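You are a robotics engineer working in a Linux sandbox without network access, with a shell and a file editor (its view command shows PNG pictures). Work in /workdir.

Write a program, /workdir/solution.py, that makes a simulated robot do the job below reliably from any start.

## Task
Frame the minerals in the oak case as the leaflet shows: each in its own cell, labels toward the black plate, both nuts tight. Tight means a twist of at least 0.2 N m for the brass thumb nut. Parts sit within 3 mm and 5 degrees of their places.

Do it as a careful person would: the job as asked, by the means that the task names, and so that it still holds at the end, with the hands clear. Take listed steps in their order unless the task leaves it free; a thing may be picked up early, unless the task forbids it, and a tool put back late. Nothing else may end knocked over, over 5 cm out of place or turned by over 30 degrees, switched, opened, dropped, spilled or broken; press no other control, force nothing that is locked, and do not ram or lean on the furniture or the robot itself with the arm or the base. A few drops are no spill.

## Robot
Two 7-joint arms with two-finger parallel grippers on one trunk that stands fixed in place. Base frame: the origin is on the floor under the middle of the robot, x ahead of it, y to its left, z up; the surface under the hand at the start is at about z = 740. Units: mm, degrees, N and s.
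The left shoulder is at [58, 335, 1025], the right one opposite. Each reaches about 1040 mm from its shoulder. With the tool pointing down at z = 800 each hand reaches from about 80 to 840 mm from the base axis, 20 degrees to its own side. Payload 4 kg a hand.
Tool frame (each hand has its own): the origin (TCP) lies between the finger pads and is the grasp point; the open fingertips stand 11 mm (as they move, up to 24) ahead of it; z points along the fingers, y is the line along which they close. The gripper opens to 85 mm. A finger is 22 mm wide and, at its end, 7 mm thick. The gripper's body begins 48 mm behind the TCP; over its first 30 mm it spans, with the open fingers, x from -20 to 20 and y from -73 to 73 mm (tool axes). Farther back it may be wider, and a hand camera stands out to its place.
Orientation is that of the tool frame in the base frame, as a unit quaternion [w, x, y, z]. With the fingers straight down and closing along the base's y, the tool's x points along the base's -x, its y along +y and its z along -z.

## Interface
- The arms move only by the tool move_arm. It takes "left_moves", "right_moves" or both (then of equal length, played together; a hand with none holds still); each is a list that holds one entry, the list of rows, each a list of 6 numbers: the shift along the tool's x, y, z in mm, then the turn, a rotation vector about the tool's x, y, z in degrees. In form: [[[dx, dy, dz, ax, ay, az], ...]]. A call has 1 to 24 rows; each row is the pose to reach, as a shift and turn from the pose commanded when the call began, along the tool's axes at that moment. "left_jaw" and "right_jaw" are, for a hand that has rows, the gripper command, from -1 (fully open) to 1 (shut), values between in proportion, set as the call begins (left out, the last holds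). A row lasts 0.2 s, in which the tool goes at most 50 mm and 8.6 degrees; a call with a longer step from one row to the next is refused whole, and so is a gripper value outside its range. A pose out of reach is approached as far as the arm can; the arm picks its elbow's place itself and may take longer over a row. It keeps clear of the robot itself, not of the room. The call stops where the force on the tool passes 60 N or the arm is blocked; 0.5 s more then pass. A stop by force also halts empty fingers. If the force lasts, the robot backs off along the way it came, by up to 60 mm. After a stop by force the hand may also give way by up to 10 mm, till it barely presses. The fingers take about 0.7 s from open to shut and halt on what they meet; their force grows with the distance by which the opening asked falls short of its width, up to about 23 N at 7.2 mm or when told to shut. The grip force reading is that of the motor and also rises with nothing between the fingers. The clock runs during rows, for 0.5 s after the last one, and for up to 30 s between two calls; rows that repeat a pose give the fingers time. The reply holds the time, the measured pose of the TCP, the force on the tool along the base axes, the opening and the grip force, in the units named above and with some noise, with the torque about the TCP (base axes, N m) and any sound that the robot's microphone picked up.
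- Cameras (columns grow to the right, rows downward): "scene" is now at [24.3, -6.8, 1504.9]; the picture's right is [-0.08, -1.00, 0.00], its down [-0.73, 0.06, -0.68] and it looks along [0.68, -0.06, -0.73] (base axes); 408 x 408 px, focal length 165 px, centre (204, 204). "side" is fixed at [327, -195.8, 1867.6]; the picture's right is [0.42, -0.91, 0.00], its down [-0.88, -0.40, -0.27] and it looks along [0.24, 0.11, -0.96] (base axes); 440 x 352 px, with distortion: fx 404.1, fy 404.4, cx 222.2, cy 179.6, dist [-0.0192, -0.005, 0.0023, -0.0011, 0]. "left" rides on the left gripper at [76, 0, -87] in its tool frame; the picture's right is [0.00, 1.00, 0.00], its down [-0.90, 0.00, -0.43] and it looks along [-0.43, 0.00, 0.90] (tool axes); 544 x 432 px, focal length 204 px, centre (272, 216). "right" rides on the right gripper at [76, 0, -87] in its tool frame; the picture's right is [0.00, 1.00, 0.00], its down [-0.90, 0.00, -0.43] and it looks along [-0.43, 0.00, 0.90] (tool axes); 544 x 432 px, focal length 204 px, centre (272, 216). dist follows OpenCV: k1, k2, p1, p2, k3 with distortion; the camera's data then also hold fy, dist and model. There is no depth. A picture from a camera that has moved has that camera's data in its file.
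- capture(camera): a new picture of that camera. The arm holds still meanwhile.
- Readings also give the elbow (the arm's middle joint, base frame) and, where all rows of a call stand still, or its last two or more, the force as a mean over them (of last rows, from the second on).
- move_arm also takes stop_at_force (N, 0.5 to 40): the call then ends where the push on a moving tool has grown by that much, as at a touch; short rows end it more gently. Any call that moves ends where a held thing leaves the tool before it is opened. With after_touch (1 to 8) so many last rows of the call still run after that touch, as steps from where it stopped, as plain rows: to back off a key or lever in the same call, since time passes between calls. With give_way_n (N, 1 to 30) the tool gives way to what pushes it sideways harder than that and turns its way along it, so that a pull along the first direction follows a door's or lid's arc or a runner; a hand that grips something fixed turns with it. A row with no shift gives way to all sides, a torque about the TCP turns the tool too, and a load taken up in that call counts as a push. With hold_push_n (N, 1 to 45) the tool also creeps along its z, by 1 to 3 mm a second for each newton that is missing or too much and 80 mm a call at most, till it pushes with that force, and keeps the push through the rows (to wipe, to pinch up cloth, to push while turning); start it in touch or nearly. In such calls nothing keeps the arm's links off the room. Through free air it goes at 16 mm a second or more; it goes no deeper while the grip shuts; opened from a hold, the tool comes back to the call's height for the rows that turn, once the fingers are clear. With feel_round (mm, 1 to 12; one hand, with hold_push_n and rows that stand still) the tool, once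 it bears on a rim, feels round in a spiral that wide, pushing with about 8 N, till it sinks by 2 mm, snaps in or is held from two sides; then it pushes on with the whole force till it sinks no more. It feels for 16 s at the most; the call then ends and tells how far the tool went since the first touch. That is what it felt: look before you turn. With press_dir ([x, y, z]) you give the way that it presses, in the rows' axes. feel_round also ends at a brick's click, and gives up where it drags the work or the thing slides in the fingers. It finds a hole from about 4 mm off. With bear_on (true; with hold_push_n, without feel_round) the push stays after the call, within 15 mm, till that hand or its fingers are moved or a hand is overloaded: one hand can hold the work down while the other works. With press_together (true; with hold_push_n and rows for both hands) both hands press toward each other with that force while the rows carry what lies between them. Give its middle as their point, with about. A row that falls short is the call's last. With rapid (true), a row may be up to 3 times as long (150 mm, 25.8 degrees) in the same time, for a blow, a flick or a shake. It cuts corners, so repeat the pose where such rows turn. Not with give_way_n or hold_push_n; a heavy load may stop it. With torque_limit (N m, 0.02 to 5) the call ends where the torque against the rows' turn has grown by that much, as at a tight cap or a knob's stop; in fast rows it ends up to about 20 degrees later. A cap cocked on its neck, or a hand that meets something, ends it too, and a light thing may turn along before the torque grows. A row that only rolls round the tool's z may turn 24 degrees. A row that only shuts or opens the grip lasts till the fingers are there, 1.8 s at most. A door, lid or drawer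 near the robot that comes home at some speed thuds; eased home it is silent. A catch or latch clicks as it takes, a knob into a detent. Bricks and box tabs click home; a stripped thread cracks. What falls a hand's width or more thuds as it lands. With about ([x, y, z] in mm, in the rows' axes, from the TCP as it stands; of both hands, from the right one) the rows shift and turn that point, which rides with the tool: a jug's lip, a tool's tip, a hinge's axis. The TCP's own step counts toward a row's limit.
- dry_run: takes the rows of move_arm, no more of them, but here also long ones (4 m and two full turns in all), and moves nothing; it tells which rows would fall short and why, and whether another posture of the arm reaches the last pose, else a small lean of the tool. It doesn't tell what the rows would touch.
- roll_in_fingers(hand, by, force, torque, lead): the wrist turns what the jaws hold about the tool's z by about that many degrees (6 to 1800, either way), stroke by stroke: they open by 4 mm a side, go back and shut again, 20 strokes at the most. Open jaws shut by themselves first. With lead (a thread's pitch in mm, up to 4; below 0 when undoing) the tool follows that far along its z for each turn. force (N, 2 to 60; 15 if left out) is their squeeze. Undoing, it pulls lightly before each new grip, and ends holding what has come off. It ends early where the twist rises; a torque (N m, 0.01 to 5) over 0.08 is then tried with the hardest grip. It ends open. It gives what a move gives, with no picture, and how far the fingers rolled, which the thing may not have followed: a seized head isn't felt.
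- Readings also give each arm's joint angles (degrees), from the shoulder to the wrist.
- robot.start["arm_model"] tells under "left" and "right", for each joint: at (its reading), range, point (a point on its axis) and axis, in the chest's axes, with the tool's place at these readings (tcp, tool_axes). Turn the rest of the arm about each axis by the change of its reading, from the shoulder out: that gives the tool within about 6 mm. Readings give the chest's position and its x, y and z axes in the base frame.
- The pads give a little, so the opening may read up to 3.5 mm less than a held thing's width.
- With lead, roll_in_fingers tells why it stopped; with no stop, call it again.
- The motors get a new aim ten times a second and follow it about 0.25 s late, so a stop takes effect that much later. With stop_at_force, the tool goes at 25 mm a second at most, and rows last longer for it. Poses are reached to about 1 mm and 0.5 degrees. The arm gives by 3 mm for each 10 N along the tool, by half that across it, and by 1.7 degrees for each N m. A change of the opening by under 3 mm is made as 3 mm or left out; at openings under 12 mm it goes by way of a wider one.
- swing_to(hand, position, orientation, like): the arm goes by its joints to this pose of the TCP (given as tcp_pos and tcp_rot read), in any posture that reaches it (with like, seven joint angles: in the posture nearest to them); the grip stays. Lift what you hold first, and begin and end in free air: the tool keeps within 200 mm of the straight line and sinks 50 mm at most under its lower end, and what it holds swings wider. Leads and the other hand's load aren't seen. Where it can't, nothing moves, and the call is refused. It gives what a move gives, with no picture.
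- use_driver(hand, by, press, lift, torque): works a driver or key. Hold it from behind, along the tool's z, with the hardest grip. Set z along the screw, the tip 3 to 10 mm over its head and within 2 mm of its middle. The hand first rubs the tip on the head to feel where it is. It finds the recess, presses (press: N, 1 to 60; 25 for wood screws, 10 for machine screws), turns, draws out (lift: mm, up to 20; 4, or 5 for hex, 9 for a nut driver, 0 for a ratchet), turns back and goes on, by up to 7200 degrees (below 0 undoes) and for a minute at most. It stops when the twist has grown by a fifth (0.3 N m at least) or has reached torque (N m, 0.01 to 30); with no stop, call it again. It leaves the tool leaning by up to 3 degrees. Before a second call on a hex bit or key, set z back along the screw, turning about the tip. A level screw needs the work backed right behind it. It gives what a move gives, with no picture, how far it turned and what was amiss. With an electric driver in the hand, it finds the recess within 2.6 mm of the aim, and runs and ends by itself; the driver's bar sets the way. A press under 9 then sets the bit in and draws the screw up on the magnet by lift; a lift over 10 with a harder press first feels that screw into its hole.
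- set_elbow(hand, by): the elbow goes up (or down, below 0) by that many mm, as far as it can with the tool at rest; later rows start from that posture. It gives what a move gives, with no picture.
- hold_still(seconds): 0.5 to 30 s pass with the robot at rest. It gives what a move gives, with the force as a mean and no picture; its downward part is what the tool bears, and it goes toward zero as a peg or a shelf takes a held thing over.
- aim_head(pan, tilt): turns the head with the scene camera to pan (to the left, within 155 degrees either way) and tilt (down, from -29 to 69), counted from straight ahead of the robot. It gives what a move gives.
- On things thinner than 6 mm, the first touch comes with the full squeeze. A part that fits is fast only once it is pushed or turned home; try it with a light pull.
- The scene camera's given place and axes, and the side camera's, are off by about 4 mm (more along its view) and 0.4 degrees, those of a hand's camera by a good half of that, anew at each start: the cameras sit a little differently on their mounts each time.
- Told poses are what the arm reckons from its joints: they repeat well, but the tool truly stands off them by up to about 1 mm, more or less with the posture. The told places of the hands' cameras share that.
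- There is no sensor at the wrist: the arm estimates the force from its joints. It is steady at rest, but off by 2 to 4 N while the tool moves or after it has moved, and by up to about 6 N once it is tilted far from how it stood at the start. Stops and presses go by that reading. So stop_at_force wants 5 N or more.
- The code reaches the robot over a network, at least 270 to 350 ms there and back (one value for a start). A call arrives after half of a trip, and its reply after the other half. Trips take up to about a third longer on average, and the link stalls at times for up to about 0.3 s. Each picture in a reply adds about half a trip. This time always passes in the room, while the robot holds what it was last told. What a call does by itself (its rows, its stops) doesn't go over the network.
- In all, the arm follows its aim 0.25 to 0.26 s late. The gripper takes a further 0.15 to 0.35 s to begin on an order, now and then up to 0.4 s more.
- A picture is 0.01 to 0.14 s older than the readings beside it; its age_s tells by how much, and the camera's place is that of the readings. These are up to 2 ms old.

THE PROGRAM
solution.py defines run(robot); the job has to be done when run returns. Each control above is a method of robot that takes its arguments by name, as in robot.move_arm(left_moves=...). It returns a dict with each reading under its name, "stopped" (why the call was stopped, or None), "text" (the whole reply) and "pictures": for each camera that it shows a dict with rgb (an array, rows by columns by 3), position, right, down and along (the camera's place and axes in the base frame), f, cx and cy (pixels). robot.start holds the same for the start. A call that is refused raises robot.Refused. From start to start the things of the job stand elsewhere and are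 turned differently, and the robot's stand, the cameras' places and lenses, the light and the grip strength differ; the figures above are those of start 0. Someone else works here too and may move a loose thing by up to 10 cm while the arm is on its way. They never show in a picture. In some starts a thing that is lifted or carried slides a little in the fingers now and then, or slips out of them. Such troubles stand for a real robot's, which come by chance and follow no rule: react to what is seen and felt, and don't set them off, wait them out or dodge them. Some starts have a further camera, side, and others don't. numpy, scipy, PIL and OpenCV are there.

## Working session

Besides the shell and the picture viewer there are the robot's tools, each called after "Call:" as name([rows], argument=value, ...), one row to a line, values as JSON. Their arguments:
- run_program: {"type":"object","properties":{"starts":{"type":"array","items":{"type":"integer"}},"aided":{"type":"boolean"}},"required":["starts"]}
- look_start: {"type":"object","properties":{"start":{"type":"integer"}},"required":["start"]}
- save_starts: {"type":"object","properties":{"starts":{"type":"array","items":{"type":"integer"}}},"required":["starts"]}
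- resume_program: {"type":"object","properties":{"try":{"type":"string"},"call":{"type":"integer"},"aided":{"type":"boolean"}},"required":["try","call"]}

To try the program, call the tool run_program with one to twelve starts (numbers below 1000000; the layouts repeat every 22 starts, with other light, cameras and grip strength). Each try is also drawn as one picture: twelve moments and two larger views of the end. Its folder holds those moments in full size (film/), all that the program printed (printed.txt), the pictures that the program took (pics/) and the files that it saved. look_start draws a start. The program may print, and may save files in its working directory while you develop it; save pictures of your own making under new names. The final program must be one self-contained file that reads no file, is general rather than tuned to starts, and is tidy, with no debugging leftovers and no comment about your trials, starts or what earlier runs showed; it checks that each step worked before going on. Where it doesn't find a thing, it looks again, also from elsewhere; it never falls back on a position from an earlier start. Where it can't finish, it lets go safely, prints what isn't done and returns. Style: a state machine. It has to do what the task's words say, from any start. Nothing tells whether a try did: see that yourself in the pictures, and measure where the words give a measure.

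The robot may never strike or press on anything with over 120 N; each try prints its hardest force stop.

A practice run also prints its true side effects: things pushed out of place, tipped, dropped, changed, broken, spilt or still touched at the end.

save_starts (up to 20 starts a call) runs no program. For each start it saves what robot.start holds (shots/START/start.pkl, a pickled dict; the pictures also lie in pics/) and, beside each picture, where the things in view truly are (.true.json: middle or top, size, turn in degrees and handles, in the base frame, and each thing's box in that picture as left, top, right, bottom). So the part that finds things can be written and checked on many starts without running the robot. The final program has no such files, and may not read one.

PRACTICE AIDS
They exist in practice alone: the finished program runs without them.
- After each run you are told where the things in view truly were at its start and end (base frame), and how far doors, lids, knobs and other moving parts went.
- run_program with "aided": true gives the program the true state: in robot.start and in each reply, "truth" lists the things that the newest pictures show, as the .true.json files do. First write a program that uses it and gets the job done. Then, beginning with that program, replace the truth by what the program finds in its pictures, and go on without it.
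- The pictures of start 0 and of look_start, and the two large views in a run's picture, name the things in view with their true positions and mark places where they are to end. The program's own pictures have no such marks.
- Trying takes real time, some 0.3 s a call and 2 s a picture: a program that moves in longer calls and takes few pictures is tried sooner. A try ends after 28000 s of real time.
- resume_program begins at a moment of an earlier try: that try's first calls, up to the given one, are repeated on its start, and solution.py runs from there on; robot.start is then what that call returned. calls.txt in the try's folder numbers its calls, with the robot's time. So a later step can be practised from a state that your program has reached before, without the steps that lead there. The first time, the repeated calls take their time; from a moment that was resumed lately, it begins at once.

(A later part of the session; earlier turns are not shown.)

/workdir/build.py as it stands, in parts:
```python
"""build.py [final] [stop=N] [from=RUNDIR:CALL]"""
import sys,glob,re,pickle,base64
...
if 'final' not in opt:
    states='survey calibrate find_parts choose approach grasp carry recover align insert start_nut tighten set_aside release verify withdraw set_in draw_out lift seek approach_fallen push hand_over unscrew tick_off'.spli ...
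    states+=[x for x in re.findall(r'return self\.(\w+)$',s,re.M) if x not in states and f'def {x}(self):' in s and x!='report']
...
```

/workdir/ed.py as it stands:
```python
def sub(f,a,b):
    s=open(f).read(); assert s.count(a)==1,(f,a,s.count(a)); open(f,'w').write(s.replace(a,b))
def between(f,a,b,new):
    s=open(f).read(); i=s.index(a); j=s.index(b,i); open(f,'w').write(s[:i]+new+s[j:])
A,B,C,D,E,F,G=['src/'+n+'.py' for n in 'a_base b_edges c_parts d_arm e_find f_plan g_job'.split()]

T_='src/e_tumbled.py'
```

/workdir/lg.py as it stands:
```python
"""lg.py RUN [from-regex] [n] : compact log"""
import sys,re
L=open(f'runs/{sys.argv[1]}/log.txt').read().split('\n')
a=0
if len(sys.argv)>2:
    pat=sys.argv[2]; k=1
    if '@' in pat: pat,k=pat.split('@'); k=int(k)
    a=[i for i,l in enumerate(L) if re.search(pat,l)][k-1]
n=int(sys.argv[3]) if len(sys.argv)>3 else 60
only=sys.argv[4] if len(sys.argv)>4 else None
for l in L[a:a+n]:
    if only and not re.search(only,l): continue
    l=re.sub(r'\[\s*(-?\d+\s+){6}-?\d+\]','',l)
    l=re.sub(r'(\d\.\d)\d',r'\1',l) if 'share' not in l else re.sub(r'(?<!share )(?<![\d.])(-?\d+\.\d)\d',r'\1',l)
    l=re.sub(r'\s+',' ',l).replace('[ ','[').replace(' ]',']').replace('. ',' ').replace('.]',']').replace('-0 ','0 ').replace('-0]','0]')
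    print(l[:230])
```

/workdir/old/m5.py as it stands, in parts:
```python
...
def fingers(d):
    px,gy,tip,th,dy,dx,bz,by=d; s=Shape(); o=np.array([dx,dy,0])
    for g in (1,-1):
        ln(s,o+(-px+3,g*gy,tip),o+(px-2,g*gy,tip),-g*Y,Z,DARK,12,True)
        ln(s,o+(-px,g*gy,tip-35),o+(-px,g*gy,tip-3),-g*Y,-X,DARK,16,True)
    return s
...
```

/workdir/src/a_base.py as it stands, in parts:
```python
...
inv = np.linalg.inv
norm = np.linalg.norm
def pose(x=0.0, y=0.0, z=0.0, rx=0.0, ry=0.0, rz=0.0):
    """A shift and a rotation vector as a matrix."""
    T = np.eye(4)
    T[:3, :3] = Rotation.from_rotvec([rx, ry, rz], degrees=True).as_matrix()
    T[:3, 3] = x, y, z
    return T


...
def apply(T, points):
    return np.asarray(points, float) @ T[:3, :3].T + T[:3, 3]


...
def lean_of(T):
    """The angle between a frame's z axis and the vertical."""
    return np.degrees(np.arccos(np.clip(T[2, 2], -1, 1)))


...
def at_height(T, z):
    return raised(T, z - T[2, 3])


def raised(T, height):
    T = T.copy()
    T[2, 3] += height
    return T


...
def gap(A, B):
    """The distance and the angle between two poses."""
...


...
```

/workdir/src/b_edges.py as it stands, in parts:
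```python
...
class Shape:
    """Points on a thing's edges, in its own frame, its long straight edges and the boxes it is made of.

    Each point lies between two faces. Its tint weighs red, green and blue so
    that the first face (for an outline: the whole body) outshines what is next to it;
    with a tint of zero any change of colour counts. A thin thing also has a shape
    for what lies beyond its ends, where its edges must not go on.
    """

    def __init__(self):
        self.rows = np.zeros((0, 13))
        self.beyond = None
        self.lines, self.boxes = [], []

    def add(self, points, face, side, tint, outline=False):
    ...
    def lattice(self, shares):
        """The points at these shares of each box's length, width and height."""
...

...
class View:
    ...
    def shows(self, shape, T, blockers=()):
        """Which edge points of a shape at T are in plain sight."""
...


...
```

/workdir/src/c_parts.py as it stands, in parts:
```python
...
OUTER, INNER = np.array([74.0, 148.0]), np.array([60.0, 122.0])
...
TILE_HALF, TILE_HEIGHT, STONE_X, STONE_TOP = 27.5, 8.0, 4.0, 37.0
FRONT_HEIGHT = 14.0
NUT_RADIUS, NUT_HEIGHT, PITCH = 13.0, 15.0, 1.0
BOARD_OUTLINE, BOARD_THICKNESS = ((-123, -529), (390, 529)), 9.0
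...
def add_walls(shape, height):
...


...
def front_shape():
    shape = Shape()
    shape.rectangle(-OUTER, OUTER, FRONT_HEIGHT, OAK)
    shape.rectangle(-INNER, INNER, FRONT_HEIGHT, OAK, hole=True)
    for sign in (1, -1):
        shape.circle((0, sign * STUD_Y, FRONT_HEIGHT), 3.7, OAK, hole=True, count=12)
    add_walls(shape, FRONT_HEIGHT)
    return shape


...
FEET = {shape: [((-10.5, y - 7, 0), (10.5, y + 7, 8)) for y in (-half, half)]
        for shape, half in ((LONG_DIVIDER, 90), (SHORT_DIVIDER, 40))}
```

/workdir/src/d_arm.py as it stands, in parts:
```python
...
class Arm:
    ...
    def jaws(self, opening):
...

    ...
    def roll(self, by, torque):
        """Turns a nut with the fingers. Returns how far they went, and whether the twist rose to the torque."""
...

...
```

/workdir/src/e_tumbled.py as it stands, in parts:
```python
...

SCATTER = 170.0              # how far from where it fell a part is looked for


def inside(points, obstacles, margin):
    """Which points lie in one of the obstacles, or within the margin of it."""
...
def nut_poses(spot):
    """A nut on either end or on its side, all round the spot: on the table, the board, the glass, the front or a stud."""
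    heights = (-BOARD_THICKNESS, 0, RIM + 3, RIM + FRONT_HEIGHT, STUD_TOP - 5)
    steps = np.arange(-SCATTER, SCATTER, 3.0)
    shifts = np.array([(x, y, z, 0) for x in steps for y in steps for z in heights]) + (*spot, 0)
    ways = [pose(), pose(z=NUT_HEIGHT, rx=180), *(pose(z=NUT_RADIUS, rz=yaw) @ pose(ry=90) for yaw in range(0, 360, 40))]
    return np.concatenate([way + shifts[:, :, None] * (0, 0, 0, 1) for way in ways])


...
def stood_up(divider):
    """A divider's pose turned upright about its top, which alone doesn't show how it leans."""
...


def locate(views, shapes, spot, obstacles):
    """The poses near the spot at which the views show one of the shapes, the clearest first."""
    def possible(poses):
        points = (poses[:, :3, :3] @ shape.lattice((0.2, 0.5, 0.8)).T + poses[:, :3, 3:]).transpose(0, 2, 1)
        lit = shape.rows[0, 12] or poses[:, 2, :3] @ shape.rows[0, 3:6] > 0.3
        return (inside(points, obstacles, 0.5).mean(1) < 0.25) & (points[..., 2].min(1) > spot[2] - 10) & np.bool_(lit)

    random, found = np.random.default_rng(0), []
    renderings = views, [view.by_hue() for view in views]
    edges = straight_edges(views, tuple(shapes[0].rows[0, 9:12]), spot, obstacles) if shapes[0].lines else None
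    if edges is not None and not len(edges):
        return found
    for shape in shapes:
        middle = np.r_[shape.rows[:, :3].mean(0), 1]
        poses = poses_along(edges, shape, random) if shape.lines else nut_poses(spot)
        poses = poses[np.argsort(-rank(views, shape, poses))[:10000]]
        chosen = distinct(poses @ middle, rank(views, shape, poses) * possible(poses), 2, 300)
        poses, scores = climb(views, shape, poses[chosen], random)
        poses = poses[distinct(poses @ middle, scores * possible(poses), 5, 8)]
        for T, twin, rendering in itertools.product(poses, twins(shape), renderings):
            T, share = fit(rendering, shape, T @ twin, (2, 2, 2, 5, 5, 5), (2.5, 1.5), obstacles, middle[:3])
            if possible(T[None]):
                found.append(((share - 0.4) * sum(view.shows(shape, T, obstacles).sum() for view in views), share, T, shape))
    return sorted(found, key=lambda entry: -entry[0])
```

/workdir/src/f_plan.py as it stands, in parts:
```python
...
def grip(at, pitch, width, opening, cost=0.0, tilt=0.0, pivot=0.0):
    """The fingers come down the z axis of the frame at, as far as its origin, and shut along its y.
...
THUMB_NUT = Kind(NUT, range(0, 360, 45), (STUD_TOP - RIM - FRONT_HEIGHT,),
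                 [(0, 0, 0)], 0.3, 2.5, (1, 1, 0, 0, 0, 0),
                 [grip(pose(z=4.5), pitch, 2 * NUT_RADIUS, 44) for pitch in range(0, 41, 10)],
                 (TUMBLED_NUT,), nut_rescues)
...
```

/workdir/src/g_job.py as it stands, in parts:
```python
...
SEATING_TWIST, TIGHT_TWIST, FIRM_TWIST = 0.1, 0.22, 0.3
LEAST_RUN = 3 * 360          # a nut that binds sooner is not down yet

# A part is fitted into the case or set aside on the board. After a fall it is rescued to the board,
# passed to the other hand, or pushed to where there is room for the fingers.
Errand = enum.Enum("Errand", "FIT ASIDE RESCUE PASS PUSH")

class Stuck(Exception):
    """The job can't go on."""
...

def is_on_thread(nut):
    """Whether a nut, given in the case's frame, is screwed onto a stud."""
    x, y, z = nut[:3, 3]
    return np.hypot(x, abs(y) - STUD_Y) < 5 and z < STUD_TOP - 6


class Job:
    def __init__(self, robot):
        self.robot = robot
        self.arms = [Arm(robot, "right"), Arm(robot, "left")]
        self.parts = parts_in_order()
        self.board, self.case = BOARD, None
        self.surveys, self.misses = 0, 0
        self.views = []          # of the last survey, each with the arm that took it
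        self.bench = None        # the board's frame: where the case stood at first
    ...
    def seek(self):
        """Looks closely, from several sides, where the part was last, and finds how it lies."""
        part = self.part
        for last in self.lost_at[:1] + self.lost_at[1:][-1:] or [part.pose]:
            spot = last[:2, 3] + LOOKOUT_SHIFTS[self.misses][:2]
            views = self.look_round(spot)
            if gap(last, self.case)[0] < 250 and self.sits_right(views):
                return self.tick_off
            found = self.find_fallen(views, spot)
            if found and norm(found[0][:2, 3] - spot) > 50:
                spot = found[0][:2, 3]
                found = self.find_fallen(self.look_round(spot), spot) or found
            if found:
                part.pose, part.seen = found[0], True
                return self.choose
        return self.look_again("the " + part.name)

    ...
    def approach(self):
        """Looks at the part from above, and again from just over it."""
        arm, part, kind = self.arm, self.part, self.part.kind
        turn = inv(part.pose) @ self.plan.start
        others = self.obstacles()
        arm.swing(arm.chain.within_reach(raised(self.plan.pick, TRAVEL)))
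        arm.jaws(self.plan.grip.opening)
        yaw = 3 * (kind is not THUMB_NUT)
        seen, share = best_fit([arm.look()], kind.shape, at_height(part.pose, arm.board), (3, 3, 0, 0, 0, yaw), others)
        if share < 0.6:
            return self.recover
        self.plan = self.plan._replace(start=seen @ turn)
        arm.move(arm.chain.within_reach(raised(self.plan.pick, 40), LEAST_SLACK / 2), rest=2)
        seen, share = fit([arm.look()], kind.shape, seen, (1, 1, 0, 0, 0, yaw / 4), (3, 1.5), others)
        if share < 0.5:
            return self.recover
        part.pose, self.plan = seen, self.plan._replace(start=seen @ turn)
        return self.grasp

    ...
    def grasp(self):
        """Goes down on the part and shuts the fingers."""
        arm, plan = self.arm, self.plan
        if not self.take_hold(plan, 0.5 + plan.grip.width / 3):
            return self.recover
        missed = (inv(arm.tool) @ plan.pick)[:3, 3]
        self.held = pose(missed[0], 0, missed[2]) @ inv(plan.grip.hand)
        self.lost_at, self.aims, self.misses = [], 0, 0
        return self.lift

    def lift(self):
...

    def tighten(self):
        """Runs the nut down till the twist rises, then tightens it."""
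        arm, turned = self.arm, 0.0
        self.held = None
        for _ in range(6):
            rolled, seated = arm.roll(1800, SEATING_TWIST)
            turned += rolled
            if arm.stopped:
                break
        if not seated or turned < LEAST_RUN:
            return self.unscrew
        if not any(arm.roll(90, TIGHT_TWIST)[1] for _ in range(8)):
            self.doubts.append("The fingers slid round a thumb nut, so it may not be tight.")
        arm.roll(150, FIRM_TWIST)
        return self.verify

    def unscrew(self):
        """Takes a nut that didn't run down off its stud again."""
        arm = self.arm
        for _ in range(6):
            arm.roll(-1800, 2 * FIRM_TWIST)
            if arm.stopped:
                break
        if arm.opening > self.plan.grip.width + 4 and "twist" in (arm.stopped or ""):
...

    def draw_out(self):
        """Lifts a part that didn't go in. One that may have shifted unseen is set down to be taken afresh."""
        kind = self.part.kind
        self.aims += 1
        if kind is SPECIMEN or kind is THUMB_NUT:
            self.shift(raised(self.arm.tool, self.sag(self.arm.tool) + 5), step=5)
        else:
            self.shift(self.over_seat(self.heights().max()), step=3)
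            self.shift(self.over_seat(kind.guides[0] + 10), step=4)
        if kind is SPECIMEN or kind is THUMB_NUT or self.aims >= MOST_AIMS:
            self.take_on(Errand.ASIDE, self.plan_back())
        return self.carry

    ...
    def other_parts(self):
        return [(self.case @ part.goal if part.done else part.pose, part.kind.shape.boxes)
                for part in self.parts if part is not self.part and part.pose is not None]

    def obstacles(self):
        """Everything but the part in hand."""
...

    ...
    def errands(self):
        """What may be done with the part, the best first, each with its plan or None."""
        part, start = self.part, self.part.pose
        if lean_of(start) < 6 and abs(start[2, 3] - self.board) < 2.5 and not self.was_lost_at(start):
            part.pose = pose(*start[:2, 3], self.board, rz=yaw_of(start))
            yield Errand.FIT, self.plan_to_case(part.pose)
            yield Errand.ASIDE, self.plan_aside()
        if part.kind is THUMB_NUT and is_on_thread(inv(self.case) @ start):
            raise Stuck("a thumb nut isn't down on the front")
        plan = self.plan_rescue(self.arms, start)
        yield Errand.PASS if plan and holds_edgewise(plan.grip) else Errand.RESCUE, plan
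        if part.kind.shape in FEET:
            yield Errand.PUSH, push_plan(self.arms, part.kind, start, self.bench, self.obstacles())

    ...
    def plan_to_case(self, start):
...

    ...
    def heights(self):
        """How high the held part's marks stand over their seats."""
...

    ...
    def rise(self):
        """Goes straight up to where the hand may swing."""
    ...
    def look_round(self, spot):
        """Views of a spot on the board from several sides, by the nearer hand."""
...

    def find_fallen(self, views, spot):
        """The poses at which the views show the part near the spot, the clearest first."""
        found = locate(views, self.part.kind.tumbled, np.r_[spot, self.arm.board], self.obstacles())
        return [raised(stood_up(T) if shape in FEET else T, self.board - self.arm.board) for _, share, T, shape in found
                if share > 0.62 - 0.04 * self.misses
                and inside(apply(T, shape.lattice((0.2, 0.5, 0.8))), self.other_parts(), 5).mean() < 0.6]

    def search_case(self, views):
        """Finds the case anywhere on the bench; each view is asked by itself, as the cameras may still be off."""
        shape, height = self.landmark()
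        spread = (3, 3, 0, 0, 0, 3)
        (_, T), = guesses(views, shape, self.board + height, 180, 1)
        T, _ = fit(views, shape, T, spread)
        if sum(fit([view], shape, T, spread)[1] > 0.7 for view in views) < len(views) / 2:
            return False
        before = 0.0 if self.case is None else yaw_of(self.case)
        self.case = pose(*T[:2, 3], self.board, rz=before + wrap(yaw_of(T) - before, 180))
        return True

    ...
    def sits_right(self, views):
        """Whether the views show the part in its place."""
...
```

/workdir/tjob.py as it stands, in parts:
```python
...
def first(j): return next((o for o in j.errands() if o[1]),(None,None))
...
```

```bash
cd /workdir && cat > t.py <<'E'
from ed import *
sub(B,"        self.lines, self.boxes = [], []\n","        self.lines, self.boxes, self.panes = [], [], []\n")
sub(B,'its long straight edges and the boxes it is made of.','its long straight edges, and its boxes and panes.')
sub(C,"""    add_walls(shape, FRONT_HEIGHT)
""","""    add_walls(shape, FRONT_HEIGHT)
    shape.panes = [((*-INNER, 0), (*INNER, GLASS_TOP - 1.5))]
""")
sub(C,"FRONT_HEIGHT = 14.0\n","FRONT_HEIGHT, GLASS_TOP = 14.0, 3.0\n")
sub(T_,"RIM + 3,","RIM + GLASS_TOP,")
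sub(G,"else part.pose, part.kind.shape.boxes)\n","else part.pose, part.kind.shape.boxes + part.kind.shape.panes)\n")
sub(G,"LEAST_RUN = 3 * 360          # a nut that binds sooner is not down yet\n","")
sub(G,"""# passed to the other hand, or pushed to where there is room for the fingers.
Errand = enum.Enum("Errand", "FIT ASIDE RESCUE PASS PUSH")""","""# passed to the other hand, or pushed to where there is room for the fingers. A nut found on its stud is tightened.
Errand = enum.Enum("Errand", "FIT ASIDE RESCUE PASS PUSH TIGHTEN")""")
between(G,"def is_on_thread","class Job:","")
sub(G,"""        if part.kind is THUMB_NUT and is_on_thread(inv(self.case) @ start):
            raise Stuck("a thumb nut isn't down on the front")
""","""        on_stud = at_height(self.case @ part.goal, start[2, 3])
        if part.kind is THUMB_NUT and lean_of(start) < 15 and gap(start, on_stud)[0] < 4:
            yield Errand.TIGHTEN, self.plan_to_case(on_stud)
""")
sub(G,"""        self.lost_at, self.aims, self.misses = [], 0, 0
        return self.lift
""","""        self.lost_at, self.aims, self.misses = [], 0, 0
        return self.tighten if self.errand is Errand.TIGHTEN else self.lift
""")
between(G,"    def tighten(self):","    def draw_out",'''    def tighten(self):
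        """Runs the nut down till the twist rises, and tightens it. One that binds too soon is turned back."""
        arm, turned = self.arm, 0.0
        least = 0.7 * 360 * (self.heights().mean() - 2) / PITCH
        self.part.pose, self.held = arm.tool @ self.held, None
        for _ in range(12):
            rolled, seated = arm.roll(1800, SEATING_TWIST)
            more, tight = arm.roll(90, TIGHT_TWIST) if seated else (0.0, False)
            turned += rolled + more
            if arm.stopped or turned > least + 3600:
                break
        if seated and turned >= least:
            if not tight:
                self.doubts.append("The fingers slid round a thumb nut, so it may not be tight.")
            arm.roll(150, FIRM_TWIST)
            self.rise()
            return self.tick_off
        for _ in range(seated * int(turned / 360 + 1)):
            arm.roll(-360, 2 * FIRM_TWIST)
        arm.jaws(self.plan.grip.opening)
        return self.recover

''')
sub(G,"""            if gap(last, self.case)[0] < 250 and self.sits_right(views):
                return self.tick_off
            found = self.find_fallen(views, spot)
            if found and norm(found[0][:2, 3] - spot) > 50:
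                spot = found[0][:2, 3]
                found = self.find_fallen(self.look_round(spot), spot) or found
            if found:
                part.pose, part.seen = found[0], True
                return self.choose
""","""            if part.kind is not THUMB_NUT and gap(last, self.case)[0] < 250 and self.sits_right(views):
                return self.tick_off
            found = self.find_fallen(views, spot)
            if found and norm(found[0].pose[:2, 3] - spot) > 50:
                spot = found[0].pose[:2, 3]
                found = self.find_fallen(self.look_round(spot), spot) + found
            for find in found:
                if find.share > 0.62 - 0.04 * self.misses:
                    part.pose, part.seen = find.pose, True
                    return self.choose
""")
between(G,"    def find_fallen","    def search_case",'''    def find_fallen(self, views, spot):
        """Where the views show the part near the spot, the clearest find first."""
        found = locate(views, self.part.kind.tumbled, np.r_[spot, self.arm.board], self.obstacles())
        return [Find(merit, share, raised(stood_up(T) if shape in FEET else T, self.board - self.arm.board), shape)
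                for merit, share, T, shape in found
                if share > 0.5 and inside(apply(T, shape.lattice((0.2, 0.5, 0.8))), self.other_parts(), 5).mean() < 0.6]

''')
sub(T_,"""is looked for

""","""is looked for
Find = namedtuple("Find", "merit share pose shape")

""")
sub(T_,"""                found.append(((share - 0.4) * sum(view.shows(shape, T, obstacles).sum() for view in views), share, T, shape))
    return sorted(found, key=lambda entry: -entry[0])""","""                shown = sum(view.shows(shape, T, obstacles).sum() for view in views)
                found.append(Find((share - 0.4) * shown, share, T, shape))
    return sorted(found, key=lambda find: -find.merit)""")
sub(G,"        if share < 0.5:\n            return self.recover","        if share < (0.75 if kind is THUMB_NUT else 0.5):\n            return self.recover")
sub('build.py'," unscrew tick_off"," tick_off")
E
python t.py && python build.py && cat tseek.py tl.sh; python lg.py 034_start7 'pic119' 8; python lg.py 040_start4 'lean 45>70' 10
```

```text
undefined set() {'start', 'tag'} unused set() set()
2083 lines
"""tseek.py NAME RUN... : locate again on the logged seeks"""
from tjob import *
name=sys.argv[1]
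for run in sys.argv[2:]:
    run,_,only=run.partition(':'); L=pics('runs/'+run)
    for i,g in enumerate(L):
        if 'locate' not in g or not re.search(name,g['tag']) or only and i not in eval(only+','): continue
        pn=g['tag'].split(' ',1)[1]; kind=next(p.kind for p in parts_in_order() if p.name==pn)
        V=[logview(h) for h in L[i:i+5]]; spot,obs=g['locate'][:2]; t0=time.time(); r=locate(V,kind.tumbled,spot,obs)
        T=[t for h in L[i:i+5] for t in h['truth'] if pn.split()[-1][:4] in t['name'] and pn[:4] in t['name']]; c=(0,0,T[0]['size'][2]/2)
        def f(e):
            p=apply(e[2],c); t=min(T,key=lambda t:norm(t['centre']-p)); return f"{e[0]:.0f}/{e[1]:.2f} e{norm(p-t['centre']):.1f} {lean_of(e[2]):.0f}/{t.get('tilt')}"
        print(run,i,pn[:5],' | '.join(map(f,r[:1]+[e for e in r if e[2][:3,2]@r[0][2][:3,2]<.5][:1]+[e for e in r if gap(e[2],r[0][2])[0]>35][:1])),f'{time.time()-t0:.0f}s',flush=True)
export OMP_NUM_THREADS=1; N=$(python -c "import pickle;print(len(pickle.load(open('drops.pkl','rb'))))"); (python tloc.py "range(${1:-0},$N,2)" > /tmp/a.txt 2>&1 & python tloc.py "range(${1:-0}+1,$N,2)" >/tmp/b.txt 2>&1; wait); sort -n /tmp/a.txt /tmp/b.txt
 pic119 best NUT share 0.96 n 72 d [0.0 0.0 0 0 0 0] at [537.2 -279.2 749.0 0]
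 #381 approach r 801.0 [537.3 -278.5 818.2] [0.3 -0.3 0.1] F [-1.2 -1.3 2.5] w 44.4 0.3 
 pic120 approach NUT share 0.53 n 72 d [0.1 0.0 0 0 0 0] at [537.4 -279.1 749.0 0]
grasp thumb nut [1023s]
 #383 grasp r 803.5 [537.6 -279.6 801.2] [0.3 -0.2 -0.1] F [-1.1 -3.8 1.1] w 42.8 0.0 stopped in row 5 (right hand): TOUCH 
 #384 rise<grasp r 805.8 [537.1 -279.3 830.9] [0.3 0 0] F [-0.7 -1.3 -0.6] w 45.6 0.1 
 #385 rise<grasp r 807.9 [537.3 -278.2 908.1] [0.5 -0.1 0] F [-1.2 -0.5 -0.3] w 45.2 0.1 
choose thumb nut [1035s]
 PLAN thumb nut right aside RESCUE w 26.0/42 cost 5.6 tip [3.4 0.9 13.0] pitch 45 tilt 0 lean 45>70 to [29 -195 10 -48 48 53] yaw pick -103 put 74 slack 289 196
approach_fallen thumb nut [4344s]
 #753 swing<stand_off<approach_fallen r 2655.1 [535.2 -274.9 923.9] [41.3 30.2 -97.6] F [-1.7 2.3 1.8] w 85.1 0.1 
 #754 jaws<stand_off<approach_fallen r 2658.0 [535.1 -274.8 924] [41.3 30.2 -97.6] F [-1.8 2.3 1.9] w 42.0 0.1 
 #755 stand_off<approach_fallen r 2660.2 [534.2 -274.8 856.2] [40.6 30.2 -97.3] F [0.2 -0.1 2.3] w 42.0 0.1 
grasp thumb nut [4395s]
 #756 take_hold<grasp r 2663.5 [544.8 -239.5 822.1] [40.8 30.4 -97.8] F [-1.5 -1.2 4.1] w 42.0 0.0 stopped in row 8 (right hand): TOUCH 
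 #757 take_hold<grasp r 2665.7 [534.7 -275.7 856] [40.8 30.2 -97.4] F [-1.2 0 1] w 42.0 0.1 
recover thumb nut [4405s]
 #758 rise<recover r 2667.3 [534.7 -274.9 909.3] [40.8 30.2 -97.3] F [-2.1 -1.1 2] w 42.0 0.1 
```

```bash
cd /workdir && python build.py limit=7000 && (nohup nice sh tl.sh > /workdir/tl.out 2>&1 &)
```

```text
undefined set() {'start', 'tag'} unused set() set()
2083 lines
```

Call:
run_program(starts=[8,10,11,12,13,14], aided=true)

```text
start 8: the program ran to its end; ended at 1806 s after 584 calls; force stops 0; side effects: none; picture: runs/041_start8/film.png
truly, at the start (base frame, mm): oak specimen case middle [603.0, -32.0, 784.0], turned -103.0 degrees; long divider middle [725.0, -60.0, 760.0], turned -103.0 degrees; short divider middle [815.0, 83.0, 760.0], turned -103.0 degrees; short divider middle [778.0, -73.0, 760.0], turned -103.0 degrees; short divider middle [742.0, -228.0, 760.0], turned -103.0 degrees; amethyst specimen middle [717.0, 354.0, 767.0], turned -100.0 degrees; pyrite specimen middle [591.0, 202.0, 766.0], turned -107.0 degrees; malachite specimen middle [782.0, 248.0, 766.0], turned -101.0 degrees; rose quartz specimen middle [631.0, 374.0, 767.0], turned -98.0 degrees; jasper specimen middle [677.0, 182.0, 766.0], turned -105.0 degrees; lapis specimen middle [762.0, 162.0, 766.0], turned -99.0 degrees; calcite specimen middle [611.0, 288.0, 767.0], turned -108.0 degrees; obsidian specimen middle [697.0, 268.0, 767.0], turned -102.0 degrees; glazed oak front middle [583.0, -381.0, 756.0], turned -13.0 degrees; brass thumb nut middle [520.0, -233.0, 756.0], turned -103.0 degrees; brass thumb nut middle [593.0, -250.0, 756.0], turned -103.0 degrees
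truly, at the end (base frame, mm): oak specimen case middle [603.0, -31.0, 784.0], turned -103.0 degrees; long divider middle [603.0, -31.0, 766.0], turned -103.0 degrees; short divider middle [617.0, 29.0, 766.0], turned 167.0 degrees; short divider middle [603.0, -31.0, 766.0], turned 167.0 degrees; short divider middle [589.0, -92.0, 766.0], turned 167.0 degrees; amethyst specimen middle [655.0, 52.0, 773.0], turned -103.0 degrees; pyrite specimen middle [641.0, -9.0, 772.0], turned -103.0 degrees; malachite specimen middle [627.0, -68.0, 772.0], turned -103.0 degrees; rose quartz specimen middle [612.0, -129.0, 773.0], turned -103.0 degrees; jasper specimen middle [595.0, 66.0, 772.0], turned -103.0 degrees; lapis specimen middle [580.0, 6.0, 772.0], turned -103.0 degrees; calcite specimen middle [567.0, -55.0, 773.0], turned -103.0 degrees; obsidian specimen middle [552.0, -115.0, 773.0], turned -104.0 degrees; glazed oak front middle [604.0, -31.0, 802.0], turned 77.0 degrees; brass thumb nut middle [634.0, 101.0, 816.0], turned -121.0 degrees; brass thumb nut middle [572.0, -164.0, 816.0], turned -133.0 degrees
The rose quartz slipped out of the fingers.
The lapis slipped out of the fingers.
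The case is filled and closed, and both nuts are tight.
calls 584, pictures 139, 3130 s real, tries [1, 1, 1, 1, 1, 1, 1, 2, 1, 3, 1, 1, 1, 2, 1] surveys 3

start 10: the program ran to its end; ended at 251 s after 73 calls; force stops 0; side effects: none; picture: runs/041_start10/film.png
truly, at the start (base frame, mm): oak specimen case middle [580.0, 38.0, 784.0], turned -83.0 degrees; long divider middle [704.0, 54.0, 760.0], turned -83.0 degrees; short divider middle [738.0, 220.0, 760.0], turned -83.0 degrees; short divider middle [758.0, 61.0, 760.0], turned -83.0 degrees; short divider middle [779.0, -98.0, 760.0], turned -83.0 degrees; amethyst specimen middle [551.0, 439.0, 767.0], turned -80.0 degrees; pyrite specimen middle [487.0, 253.0, 766.0], turned -87.0 degrees; malachite specimen middle [650.0, 363.0, 766.0], turned -81.0 degrees; rose quartz specimen middle [464.0, 427.0, 767.0], turned -78.0 degrees; jasper specimen middle [574.0, 264.0, 766.0], turned -85.0 degrees; lapis specimen middle [661.0, 275.0, 766.0], turned -79.0 degrees; calcite specimen middle [475.0, 340.0, 767.0], turned -88.0 degrees; obsidian specimen middle [563.0, 351.0, 767.0], turned -82.0 degrees; glazed oak front middle [684.0, -297.0, 756.0], turned 7.0 degrees; brass thumb nut middle [573.0, -180.0, 756.0], turned -83.0 degrees; brass thumb nut middle [647.0, -170.0, 756.0], turned -83.0 degrees
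truly, at the end (base frame, mm): oak specimen case middle [580.0, 38.0, 784.0], turned -83.0 degrees; long divider middle [704.0, 54.0, 760.0], turned -83.0 degrees; short divider middle [738.0, 220.0, 760.0], turned -83.0 degrees; short divider middle [758.0, 61.0, 760.0], turned -83.0 degrees; short divider middle [779.0, -98.0, 760.0], turned -83.0 degrees; amethyst specimen middle [551.0, 439.0, 767.0], turned -80.0 degrees; pyrite specimen middle [487.0, 253.0, 766.0], turned -87.0 degrees; malachite specimen middle [650.0, 363.0, 766.0], turned -81.0 degrees; rose quartz specimen middle [464.0, 427.0, 767.0], turned -78.0 degrees; jasper specimen middle [574.0, 264.0, 766.0], turned -85.0 degrees; lapis specimen middle [661.0, 275.0, 766.0], turned -79.0 degrees; calcite specimen middle [475.0, 340.0, 767.0], turned -88.0 degrees; obsidian specimen middle [563.0, 351.0, 767.0], turned -82.0 degrees; glazed oak front middle [684.0, -297.0, 756.0], turned 7.0 degrees; brass thumb nut middle [573.0, -180.0, 756.0], turned -83.0 degrees; brass thumb nut middle [647.0, -170.0, 756.0], turned -83.0 degrees
Stopped: can't find the case
Not done: long divider, short divider, short divider, short divider, amethyst, pyrite, malachite, rose quartz, jasper, lapis, calcite, obsidian, glazed front, thumb nut, thumb nut
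calls 73, pictures 32, 353 s real, tries [0, 0, 0, 0, 0, 0, 0, 0, 0, 0, 0, 0, 0, 0, 0] surveys 4

start 11: the program ran to its end; ended at 1366 s after 451 calls; force stops 0; side effects: none; picture: runs/041_start11/film.png
truly, at the start (base frame, mm): oak specimen case middle [562.0, -66.0, 784.0], turned -83.0 degrees; long divider middle [686.0, -50.0, 760.0], turned -83.0 degrees; short divider middle [721.0, 116.0, 760.0], turned -83.0 degrees; short divider middle [741.0, -43.0, 760.0], turned -83.0 degrees; short divider middle [761.0, -202.0, 760.0], turned -83.0 degrees; amethyst specimen middle [535.0, 335.0, 767.0], turned -80.0 degrees; pyrite specimen middle [470.0, 149.0, 766.0], turned -87.0 degrees; malachite specimen middle [633.0, 259.0, 766.0], turned -81.0 degrees; rose quartz specimen middle [448.0, 324.0, 767.0], turned -78.0 degrees; jasper specimen middle [557.0, 161.0, 766.0], turned -85.0 degrees; lapis specimen middle [644.0, 172.0, 766.0], turned -79.0 degrees; calcite specimen middle [459.0, 237.0, 767.0], turned -88.0 degrees; obsidian specimen middle [546.0, 248.0, 767.0], turned -82.0 degrees; glazed oak front middle [665.0, -400.0, 756.0], turned 7.0 degrees; brass thumb nut middle [555.0, -283.0, 756.0], turned -83.0 degrees; brass thumb nut middle [629.0, -274.0, 756.0], turned -83.0 degrees
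truly, at the end (base frame, mm): oak specimen case middle [562.0, -65.0, 784.0], turned -83.0 degrees; long divider middle [563.0, -65.0, 766.0], turned -83.0 degrees; short divider middle [554.0, -4.0, 766.0], turned 7.0 degrees; short divider middle [562.0, -66.0, 766.0], turned 7.0 degrees; short divider middle [571.0, -127.0, 766.0], turned -173.0 degrees; amethyst specimen middle [582.0, 31.0, 773.0], turned -83.0 degrees; pyrite specimen middle [590.0, -31.0, 772.0], turned -82.0 degrees; malachite specimen middle [598.0, -93.0, 772.0], turned -83.0 degrees; rose quartz specimen middle [605.0, -154.0, 773.0], turned -83.0 degrees; jasper specimen middle [521.0, 23.0, 772.0], turned -83.0 degrees; lapis specimen middle [529.0, -39.0, 772.0], turned -82.0 degrees; calcite specimen middle [536.0, -100.0, 773.0], turned -83.0 degrees; obsidian specimen middle [544.0, -161.0, 773.0], turned -83.0 degrees; glazed oak front middle [561.0, -65.0, 802.0], turned 97.0 degrees; brass thumb nut middle [545.0, 70.0, 816.0], turned -87.0 degrees; brass thumb nut middle [579.0, -200.0, 816.0], turned -88.0 degrees
The case is filled and closed, and both nuts are tight.
calls 451, pictures 110, 2543 s real, tries [1, 1, 1, 1, 1, 1, 1, 1, 1, 1, 1, 1, 1, 1, 1] surveys 1

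start 12: the program ran to its end; ended at 1466 s after 486 calls; force stops 0; side effects: none; picture: runs/041_start12/film.png
truly, at the start (base frame, mm): oak specimen case middle [568.0, -82.0, 784.0], turned -94.0 degrees; long divider middle [693.0, -92.0, 760.0], turned -94.0 degrees; short divider middle [760.0, 64.0, 760.0], turned -94.0 degrees; short divider middle [748.0, -96.0, 760.0], turned -94.0 degrees; short divider middle [736.0, -255.0, 760.0], turned -94.0 degrees; amethyst specimen middle [621.0, 316.0, 767.0], turned -91.0 degrees; pyrite specimen middle [520.0, 147.0, 766.0], turned -98.0 degrees; malachite specimen middle [702.0, 222.0, 766.0], turned -92.0 degrees; rose quartz specimen middle [533.0, 323.0, 767.0], turned -89.0 degrees; jasper specimen middle [608.0, 140.0, 766.0], turned -96.0 degrees; lapis specimen middle [696.0, 134.0, 766.0], turned -90.0 degrees; calcite specimen middle [527.0, 235.0, 767.0], turned -99.0 degrees; obsidian specimen middle [615.0, 228.0, 767.0], turned -93.0 degrees; glazed oak front middle [602.0, -431.0, 756.0], turned -4.0 degrees; brass thumb nut middle [517.0, -294.0, 756.0], turned -94.0 degrees; brass thumb nut middle [592.0, -300.0, 756.0], turned -94.0 degrees
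truly, at the end (base frame, mm): oak specimen case middle [568.0, -83.0, 784.0], turned -95.0 degrees; long divider middle [568.0, -83.0, 766.0], turned -95.0 degrees; short divider middle [573.0, -20.0, 766.0], turned -5.0 degrees; short divider middle [568.0, -83.0, 766.0], turned 176.0 degrees; short divider middle [563.0, -144.0, 766.0], turned 175.0 degrees; amethyst specimen middle [608.0, 7.0, 773.0], turned -94.0 degrees; pyrite specimen middle [603.0, -54.0, 772.0], turned -94.0 degrees; malachite specimen middle [598.0, -116.0, 772.0], turned -95.0 degrees; rose quartz specimen middle [592.0, -178.0, 773.0], turned -95.0 degrees; jasper specimen middle [546.0, 12.0, 772.0], turned -94.0 degrees; lapis specimen middle [541.0, -49.0, 772.0], turned -95.0 degrees; calcite specimen middle [535.0, -111.0, 773.0], turned -95.0 degrees; obsidian specimen middle [531.0, -173.0, 773.0], turned -95.0 degrees; glazed oak front middle [568.0, -83.0, 802.0], turned 85.0 degrees; brass thumb nut middle [579.0, 53.0, 816.0], turned -118.0 degrees; brass thumb nut middle [557.0, -218.0, 816.0], turned -123.0 degrees
The case is filled and closed, and both nuts are tight.
calls 486, pictures 122, 2702 s real, tries [1, 1, 1, 1, 2, 1, 1, 1, 1, 1, 1, 1, 1, 1, 1] surveys 2

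start 13: the program ran to its end; ended at 1734 s after 584 calls; force stops 0; side effects: none; picture: runs/041_start13/film.png
truly, at the start (base frame, mm): oak specimen case middle [593.0, -171.0, 784.0], turned -95.0 degrees; long divider middle [717.0, -182.0, 760.0], turned -95.0 degrees; short divider middle [785.0, -27.0, 760.0], turned -95.0 degrees; short divider middle [772.0, -186.0, 760.0], turned -95.0 degrees; short divider middle [759.0, -346.0, 760.0], turned -95.0 degrees; amethyst specimen middle [649.0, 226.0, 767.0], turned -92.0 degrees; pyrite specimen middle [547.0, 58.0, 766.0], turned -99.0 degrees; malachite specimen middle [729.0, 131.0, 766.0], turned -93.0 degrees; rose quartz specimen middle [561.0, 234.0, 767.0], turned -90.0 degrees; jasper specimen middle [634.0, 51.0, 766.0], turned -97.0 degrees; lapis specimen middle [722.0, 44.0, 766.0], turned -91.0 degrees; calcite specimen middle [554.0, 146.0, 767.0], turned -100.0 degrees; obsidian specimen middle [642.0, 139.0, 767.0], turned -94.0 degrees; glazed oak front middle [624.0, -520.0, 756.0], turned -5.0 degrees; brass thumb nut middle [540.0, -383.0, 756.0], turned -95.0 degrees; brass thumb nut middle [615.0, -389.0, 756.0], turned -95.0 degrees
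truly, at the end (base frame, mm): oak specimen case middle [596.0, -171.0, 784.0], turned -95.0 degrees; long divider middle [596.0, -171.0, 766.0], turned -95.0 degrees; short divider middle [601.0, -109.0, 766.0], turned 175.0 degrees; short divider middle [595.0, -171.0, 766.0], turned 175.0 degrees; short divider middle [590.0, -233.0, 766.0], turned 175.0 degrees; amethyst specimen middle [634.0, -82.0, 773.0], turned -95.0 degrees; pyrite specimen middle [630.0, -143.0, 772.0], turned -95.0 degrees; malachite specimen middle [624.0, -205.0, 772.0], turned -95.0 degrees; rose quartz specimen middle [620.0, -266.0, 773.0], turned -95.0 degrees; jasper specimen middle [573.0, -77.0, 772.0], turned -95.0 degrees; lapis specimen middle [568.0, -139.0, 772.0], turned -94.0 degrees; calcite specimen middle [563.0, -200.0, 773.0], turned -95.0 degrees; obsidian specimen middle [557.0, -261.0, 773.0], turned -95.0 degrees; glazed oak front middle [596.0, -171.0, 802.0], turned 85.0 degrees; brass thumb nut middle [607.0, -36.0, 816.0], turned -117.0 degrees; brass thumb nut middle [584.0, -307.0, 816.0], turned -117.0 degrees
The calcite slipped out of the fingers.
The case is filled and closed, and both nuts are tight.
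calls 584, pictures 138, 2898 s real, tries [1, 1, 1, 1, 1, 2, 2, 2, 1, 1, 2, 1, 1, 1, 1] surveys 3

start 14: the program ran to its end; ended at 1747 s after 608 calls; force stops 0; side effects: none; picture: runs/041_start14/film.png
truly, at the start (base frame, mm): oak specimen case middle [582.0, -71.0, 784.0], turned -89.0 degrees; long divider middle [707.0, -69.0, 760.0], turned -89.0 degrees; short divider middle [759.0, 92.0, 760.0], turned -89.0 degrees; short divider middle [762.0, -68.0, 760.0], turned -89.0 degrees; short divider middle [765.0, -228.0, 760.0], turned -89.0 degrees; amethyst specimen middle [598.0, 331.0, 767.0], turned -86.0 degrees; pyrite specimen middle [513.0, 153.0, 766.0], turned -93.0 degrees; malachite specimen middle [687.0, 244.0, 766.0], turned -87.0 degrees; rose quartz specimen middle [510.0, 329.0, 767.0], turned -84.0 degrees; jasper specimen middle [601.0, 155.0, 766.0], turned -91.0 degrees; lapis specimen middle [689.0, 156.0, 766.0], turned -85.0 degrees; calcite specimen middle [511.0, 241.0, 767.0], turned -94.0 degrees; obsidian specimen middle [599.0, 243.0, 767.0], turned -88.0 degrees; glazed oak front middle [648.0, -415.0, 756.0], turned 1.0 degrees; brass thumb nut middle [551.0, -286.0, 756.0], turned -89.0 degrees; brass thumb nut middle [626.0, -285.0, 756.0], turned -89.0 degrees
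truly, at the end (base frame, mm): oak specimen case middle [582.0, -71.0, 784.0], turned -89.0 degrees; long divider middle [582.0, -71.0, 766.0], turned -89.0 degrees; short divider middle [581.0, -9.0, 766.0], turned 1.0 degrees; short divider middle [582.0, -71.0, 766.0], turned -179.0 degrees; short divider middle [583.0, -133.0, 766.0], turned -179.0 degrees; amethyst specimen middle [612.0, 21.0, 773.0], turned -89.0 degrees; pyrite specimen middle [613.0, -40.0, 772.0], turned -89.0 degrees; malachite specimen middle [613.0, -102.0, 772.0], turned -89.0 degrees; rose quartz specimen middle [614.0, -164.0, 773.0], turned -89.0 degrees; jasper specimen middle [549.0, 20.0, 772.0], turned -89.0 degrees; lapis specimen middle [550.0, -42.0, 772.0], turned -88.0 degrees; calcite specimen middle [551.0, -103.0, 773.0], turned -89.0 degrees; obsidian specimen middle [552.0, -166.0, 773.0], turned -89.0 degrees; glazed oak front middle [582.0, -71.0, 802.0], turned 91.0 degrees; brass thumb nut middle [579.0, 65.0, 816.0], turned -95.0 degrees; brass thumb nut middle [584.0, -207.0, 816.0], turned -98.0 degrees
The thumb nut slipped out of the fingers.
The thumb nut slipped out of the fingers.
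The case is filled and closed, and both nuts are tight.
calls 608, pictures 160, 2920 s real, tries [1, 1, 1, 1, 1, 1, 1, 1, 1, 1, 2, 1, 1, 3, 1] surveys 5
```

```bash
cd /workdir; python story.py 041_start8 041_start12 041_start13 041_start14 | grep -v "^<[a-z ]* [lr] FIT> OK$"; cat dev.py; cat tl.out | cut -c1-120 | head -70
```

```text
== 041_start8
survey <long  r FIT> OK
<rose  l FIT> LEFT recover survey <rose  l FIT> OK
<lapis l FIT> LEFT recover survey <lapis l FIT> draw_out 
  <lapis l ASIDE w23/38 lean 5>5 to 59 210> <lapis l FIT> OK

  <thumb r ASIDE w26.0/44 lean 0>0 to -75 -196> <thumb l FIT> OK

== 041_start12
survey <long  r FIT> OK
<ameth l FIT> recover survey <ameth l FIT> OK

== 041_start13
survey <long  r FIT> OK
<pyrit r FIT> draw_out 
  <pyrit r ASIDE w23/38 lean 0>0 to -61 210> <pyrit r FIT> OK
<malac l FIT> recover survey <malac l FIT> OK

  <rose  l ASIDE w23/38 lean 0>0 to -76 224> <rose  r FIT> OK
<calci r FIT> LEFT recover survey <calci r FIT> OK

== 041_start14
survey survey survey <long  r FIT> draw_out <long  r FIT> OK
<calci l FIT> draw_out 
  <calci l ASIDE w23/38 lean 0>0 to -61 286> <calci l FIT> OK
<thumb r FIT> LEFT recover survey <thumb r FIT> LEFT recover survey <thumb r FIT> OK

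import pickle,glob,json,os
from PIL import Image
for _f in ('a_base.py','b_edges.py','c_parts.py','d_arm.py','e_find.py','e_tumbled.py'):
    if os.path.exists('src/'+_f): exec(compile(open('src/'+_f).read(),_f,'exec'))
campose=camera_pose
a=np.radians(25.48)
NOM=np.eye(4); NOM[:3,:3]=np.c_[[0,1,0],[-np.cos(a),0,-np.sin(a)],[-np.sin(a),0,np.cos(a)]]
NOMS={'left':pose(75.2,.7,-88.1)@NOM,'right':pose(75.0,.4,-87.0)@NOM}
def mkview(p,side,w=85.1,fix=np.zeros(6)):
    v=View(p,campose(p)@inv(NOMS[side]),NOMS[side]@pose(*fix),w); v.side=side; return v
def logview(g,mount=None):
    v=View(dict(rgb=g['rgb'],f=204.3,cx=272,cy=216),g['tool'],g['mount'] if mount is None else mount,g['w']); v.side=g['side']; return v
def loadpic(f):
    p=json.load(open(f[:-4]+'.json')); p['rgb']=np.array(Image.open(f).convert('RGB')); return p
def draw(view,items,s=3,crop=None):
    im=cv2.resize(view.rgb,None,fx=s,fy=s,interpolation=cv2.INTER_CUBIC).clip(0,255).astype(np.uint8)
    for m,T in items:
        if not len(m.points): continue
        r=m.misses(T); uv=view.project(apply(T,m.points))
        for q,e in zip(uv,r):
            cv2.circle(im,tuple(np.round(((q+.5)*s-.5)*8).astype(int)),8,(0,255,0) if abs(e)<.7 else (255,0,0),-1,cv2.LINE_AA,3)
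    if crop: im=im[crop[1]*s:crop[3]*s,crop[0]*s:crop[2]*s]
    return im
def sheet(ims,cols,out='v/a.png'):
    h=max(i.shape[0] for i in ims); w=max(i.shape[1] for i in ims)
    W=np.zeros((h*((len(ims)+cols-1)//cols),w*cols,3),np.uint8)
    for k,i in enumerate(ims): W[h*(k//cols):h*(k//cols)+i.shape[0],w*(k%cols):w*(k%cols)+i.shape[1]]=i
    cv2.imwrite(out,W[...,::-1])
def ld(f): return pickle.load(open(f,'rb'))
np.set_printoptions(suppress=True,precision=2,linewidth=200)
def pics(d):
    L=ld(d+'/log.pkl')
    for g in L: g['rgb']=cv2.imdecode(g['rgb'],1)
    return L
def show(d,ids,cols=2,s=2,crop=None,fits=True):
    L=pics(d); ims=[]
    for i in ids:
        g=L[i]; v=logview(g); it=[(Match(v,globals()[n],Q,1.5,b),Q) for n,T,Q,sh,b,who in g['fits']] if fits else []
        im=np.ascontiguousarray(draw(v,it,s,crop)); cv2.putText(im,f"{i} {g['tag']}",(5,20),0,.7,(255,255,0),2); ims.append(im)
    sheet(ims,cols)
0 long  9 ok  608/1.00 e0.7 t6 | 169/0.55 e17.6 t139 | 362/0.79 e62.0 t3[127  62  17] 14s
1 long  0 ok  536/0.95 e0.6 t1 | 177/0.58 e206.3 t43[-116  -78    6] | 177/0.58 e206.3 t43[-116  -78    6] 14s
2 short 0 ok  324/1.00 e1.3 t4 | 153/0.96 e48.6 t49[ 224 -147   -3] | 153/0.96 e48.6 t49[ 224 -147   -3] 12s
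3 short 125 ok  261/0.82 e1.7 t127 | 224/0.76 e1.6 t53 | 53/0.58 e138.0 t21[185 135   8] 12s
4 short 111 ok  312/0.97 e2.0 t109 | 272/0.90 e1.9 t71 12s
5 ameth 133 ok  541/0.86 e1.5 t131 | 426/0.78 e27.4 t49 | 114/0.51 e76.4 t87[45 34 41] 23s
6 pyrit 42 ok  348/0.67 e2.5 t43 | 62/0.47 e133.4 t86[-70 -27  33] | 62/0.47 e133.4 t86[-70 -27  33] 25s
7 malac 42 ok  372/0.73 e2.0 t40 | 51/0.46 e103.6 t112[-11 165  14] | 51/0.46 e103.6 t112[-11 165  14] 23s
8 rose  44 ok  345/0.68 e1.2 t43 | 279/0.63 e27.7 t136 | 128/0.50 e42.6 t52[-85 294  25] 22s
9 jaspe 67 ok  333/0.68 e1.7 t67 | 12/0.42 e87.8 t81[-94   5  16] 23s
10 lapis 73 ok  396/0.71 e2.0 t73 | 291/0.64 e25.9 t106 | 12/0.42 e203.2 t88[-92 -63  16] 23s
11 long  109 ok  681/0.99 e1.0 t108 | 545/0.87 e1.0 t72 | 395/0.73 e61.9 t108[104  62   5] 14s
12 short 89 ok  356/0.99 e1.2 t88 | 318/0.92 e1.2 t92 | 161/0.72 e106.9 t97[102  60  12] 14s
13 short 0 ok  320/0.99 e0.5 t5 | 271/0.90 e14.4 t29 14s
14 ameth 0 ok  402/0.75 e0.9 t1 | 337/0.71 e28.7 t179 | 30/0.44 e104.6 t102[44 31 20] 37s
15 pyrit 127 ok  573/0.87 e0.9 t126 | 444/0.79 e25.9 t54 38s
16 malac 125 ok  541/0.82 e1.0 t124 | 413/0.75 e26.8 t56 22s
17 rose  63 BAD 158/0.53 e30.4 t124 | 129/0.51 e4.6 t56 | 53/0.48 e45.4 t85[ 1 96 23] 23s
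18 jaspe 0 BAD 228/0.64 e2.1 t10 | 74/0.52 e61.5 t154[ 34 105  29] | 74/0.52 e61.5 t154[ 34 105  29] 23s
19 lapis 9 ok  298/0.65 e0.5 t8 | 173/0.56 e26.6 t172 | 67/0.46 e106.2 t137[32 77 18] 23s
20 calci 0 ok  415/0.75 e0.7 t1 | 318/0.69 e28.9 t179 | 192/0.77 e101.9 t88[30 86 17] 32s
21 obsid 0 ok  531/0.83 e1.0 t2 | 127/0.51 e14.5 t29 | 88/0.48 e124.1 t130[32 76 20] 43s
22 glaze 0 ok  1736/0.96 e0.5 t0 | 869/0.68 e37.3 t0[  24 -341    6] 65s
23 brass 0 ok  231/0.91 e1.5 t2 | 149/0.68 e2.3 t175 | -20/0.34 e108.4 t104[-122 -282   19] 86s
24 brass 90 ok  62/0.60 e1.7 t92 | 20/0.45 e121.6 t78[118 -94  19] | 20/0.45 e121.6 t78[118 -94  19] 46s
25 long  0 ok  612/1.00 e0.7 t2 | 187/0.58 e85.6 t96[204 -29   0] | 187/0.58 e85.6 t96[204 -29   0] 16s
26 short 115 ok  367/0.99 e1.3 t117 | 319/0.91 e1.3 t63 | 147/0.67 e65.7 t14[214 -94   2] 13s
27 short 105 ok  362/0.98 e1.0 t105 | 322/0.92 e1.0 t78 | 125/0.91 e161.8 t33[186 159  13] 13s
28 short 0 ok  324/1.00 e1.0 t0 | 87/0.58 e2.5 t28 12s
29 ameth 128 ok  587/0.87 e1.3 t129 | 512/0.81 e27.9 t51 23s
30 pyrit 118 ok  517/0.86 e0.3 t117 | 409/0.79 e26.1 t63 | 90/0.54 e146.0 t97[ 46 -93  17] 31s
31 malac 103 ok  408/0.79 e0.5 t103 | 325/0.71 e27.4 t77 | 136/0.54 e129.9 t69[154 138  17] 38s
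32 rose  118 ok  565/0.88 e0.4 t118 | 475/0.82 e27.8 t63 | 30/0.44 e196.7 t114[43 -7  8] 28s
33 jaspe 53 BAD 347/0.69 e16.7 t55 | 31/0.44 e185.5 t87[-93  20  17] | 31/0.44 e185.5 t87[-93  20  17] 23s
34 lapis 121 ok  404/0.77 e0.8 t120 | 289/0.69 e27.1 t60 | 94/0.54 e97.6 t93[44 60 18] 23s
35 calci 54 ok  428/0.74 e1.1 t55 | 377/0.71 e29.3 t125 | 376/0.76 e37.3 t63[-30  11  38] 21s
36 obsid 0 ok  470/0.79 e0.8 t2 | 31/0.44 e164.4 t87[-94 -57  18] | 31/0.44 e164.4 t87[-94 -57  18] 20s
37 glaze 19 ok  1190/0.87 e0.7 t19 | 468/0.58 e43.8 t19[ 58 -78  58] 12s
38 long  0 ok  577/1.00 e0.5 t3 | 197/0.60 e188.2 t44[-115   11    6] | 278/0.90 e126.3 t15[-59   1  35] 15s
39 short 0 BAD 317/0.99 e3.2 t18 | 148/0.97 e65.9 t45[ 224 -113   -4] | 148/0.97 e65.9 t45[ 224 -113   -4] 13s
40 short 90 ok  301/0.99 e1.2 t88 | 267/0.93 e0.9 t91 | 249/0.91 e119.6 t46[187   0  14] 12s
41 short 0 ok  320/0.99 e0.8 t5 | 129/0.68 e2.5 t35 12s
42 ameth 9 ok  386/0.72 e0.5 t9 | -2/0.40 e126.8 t4[ 98 308  38] 20s
43 pyrit 31 ok  397/0.74 e1.1 t33 | 340/0.69 e25.7 t146 | 118/0.51 e146.7 t93[70 35 41] 21s
44 malac 115 ok  420/0.82 e0.5 t114 | 321/0.74 e26.8 t66 | 102/0.58 e256.3 t91[ 71 -28  28] 20s
45 rose  0 BAD 429/0.75 e2.4 t6 | 72/0.47 e73.1 t93[ 72 -27  39] | 72/0.47 e73.1 t93[ 72 -27  39] 19s
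46 jaspe 128 ok  483/0.81 e0.6 t127 | 438/0.77 e26.9 t53 | 387/0.76 e120.1 t57[-28  95  38] 21s
47 lapis 126 BAD 323/0.71 e48.1 t57[-30  96  38] | 52/0.45 e49.8 t170[-32  96  34] | 323/0.71 e48.1 t57[-30  96  38] 19s
48 calci 0 ok  500/0.82 e1.0 t2 | 429/0.74 e55.0 t50[-19 227  35] | 429/0.74 e55.0 t50[-19 227  35] 19s
49 obsid 0 ok  330/0.72 e0.7 t1 | 208/0.57 e17.1 t159 19s
50 glaze 0 ok  1638/0.93 e0.8 t0 | 809/0.67 e36.7 t0[  97 -341    7] 11s
51 brass 0 ok  212/0.86 e0.9 t4 | 122/0.63 e2.3 t166 | -4/0.39 e121.6 t96[ -64 -107   55] 25s
52 brass 0 ok  213/0.86 e1.1 t2 | 120/0.63 e2.2 t171 | 16/0.44 e183.3 t70[-65 -31  51] 25s
```

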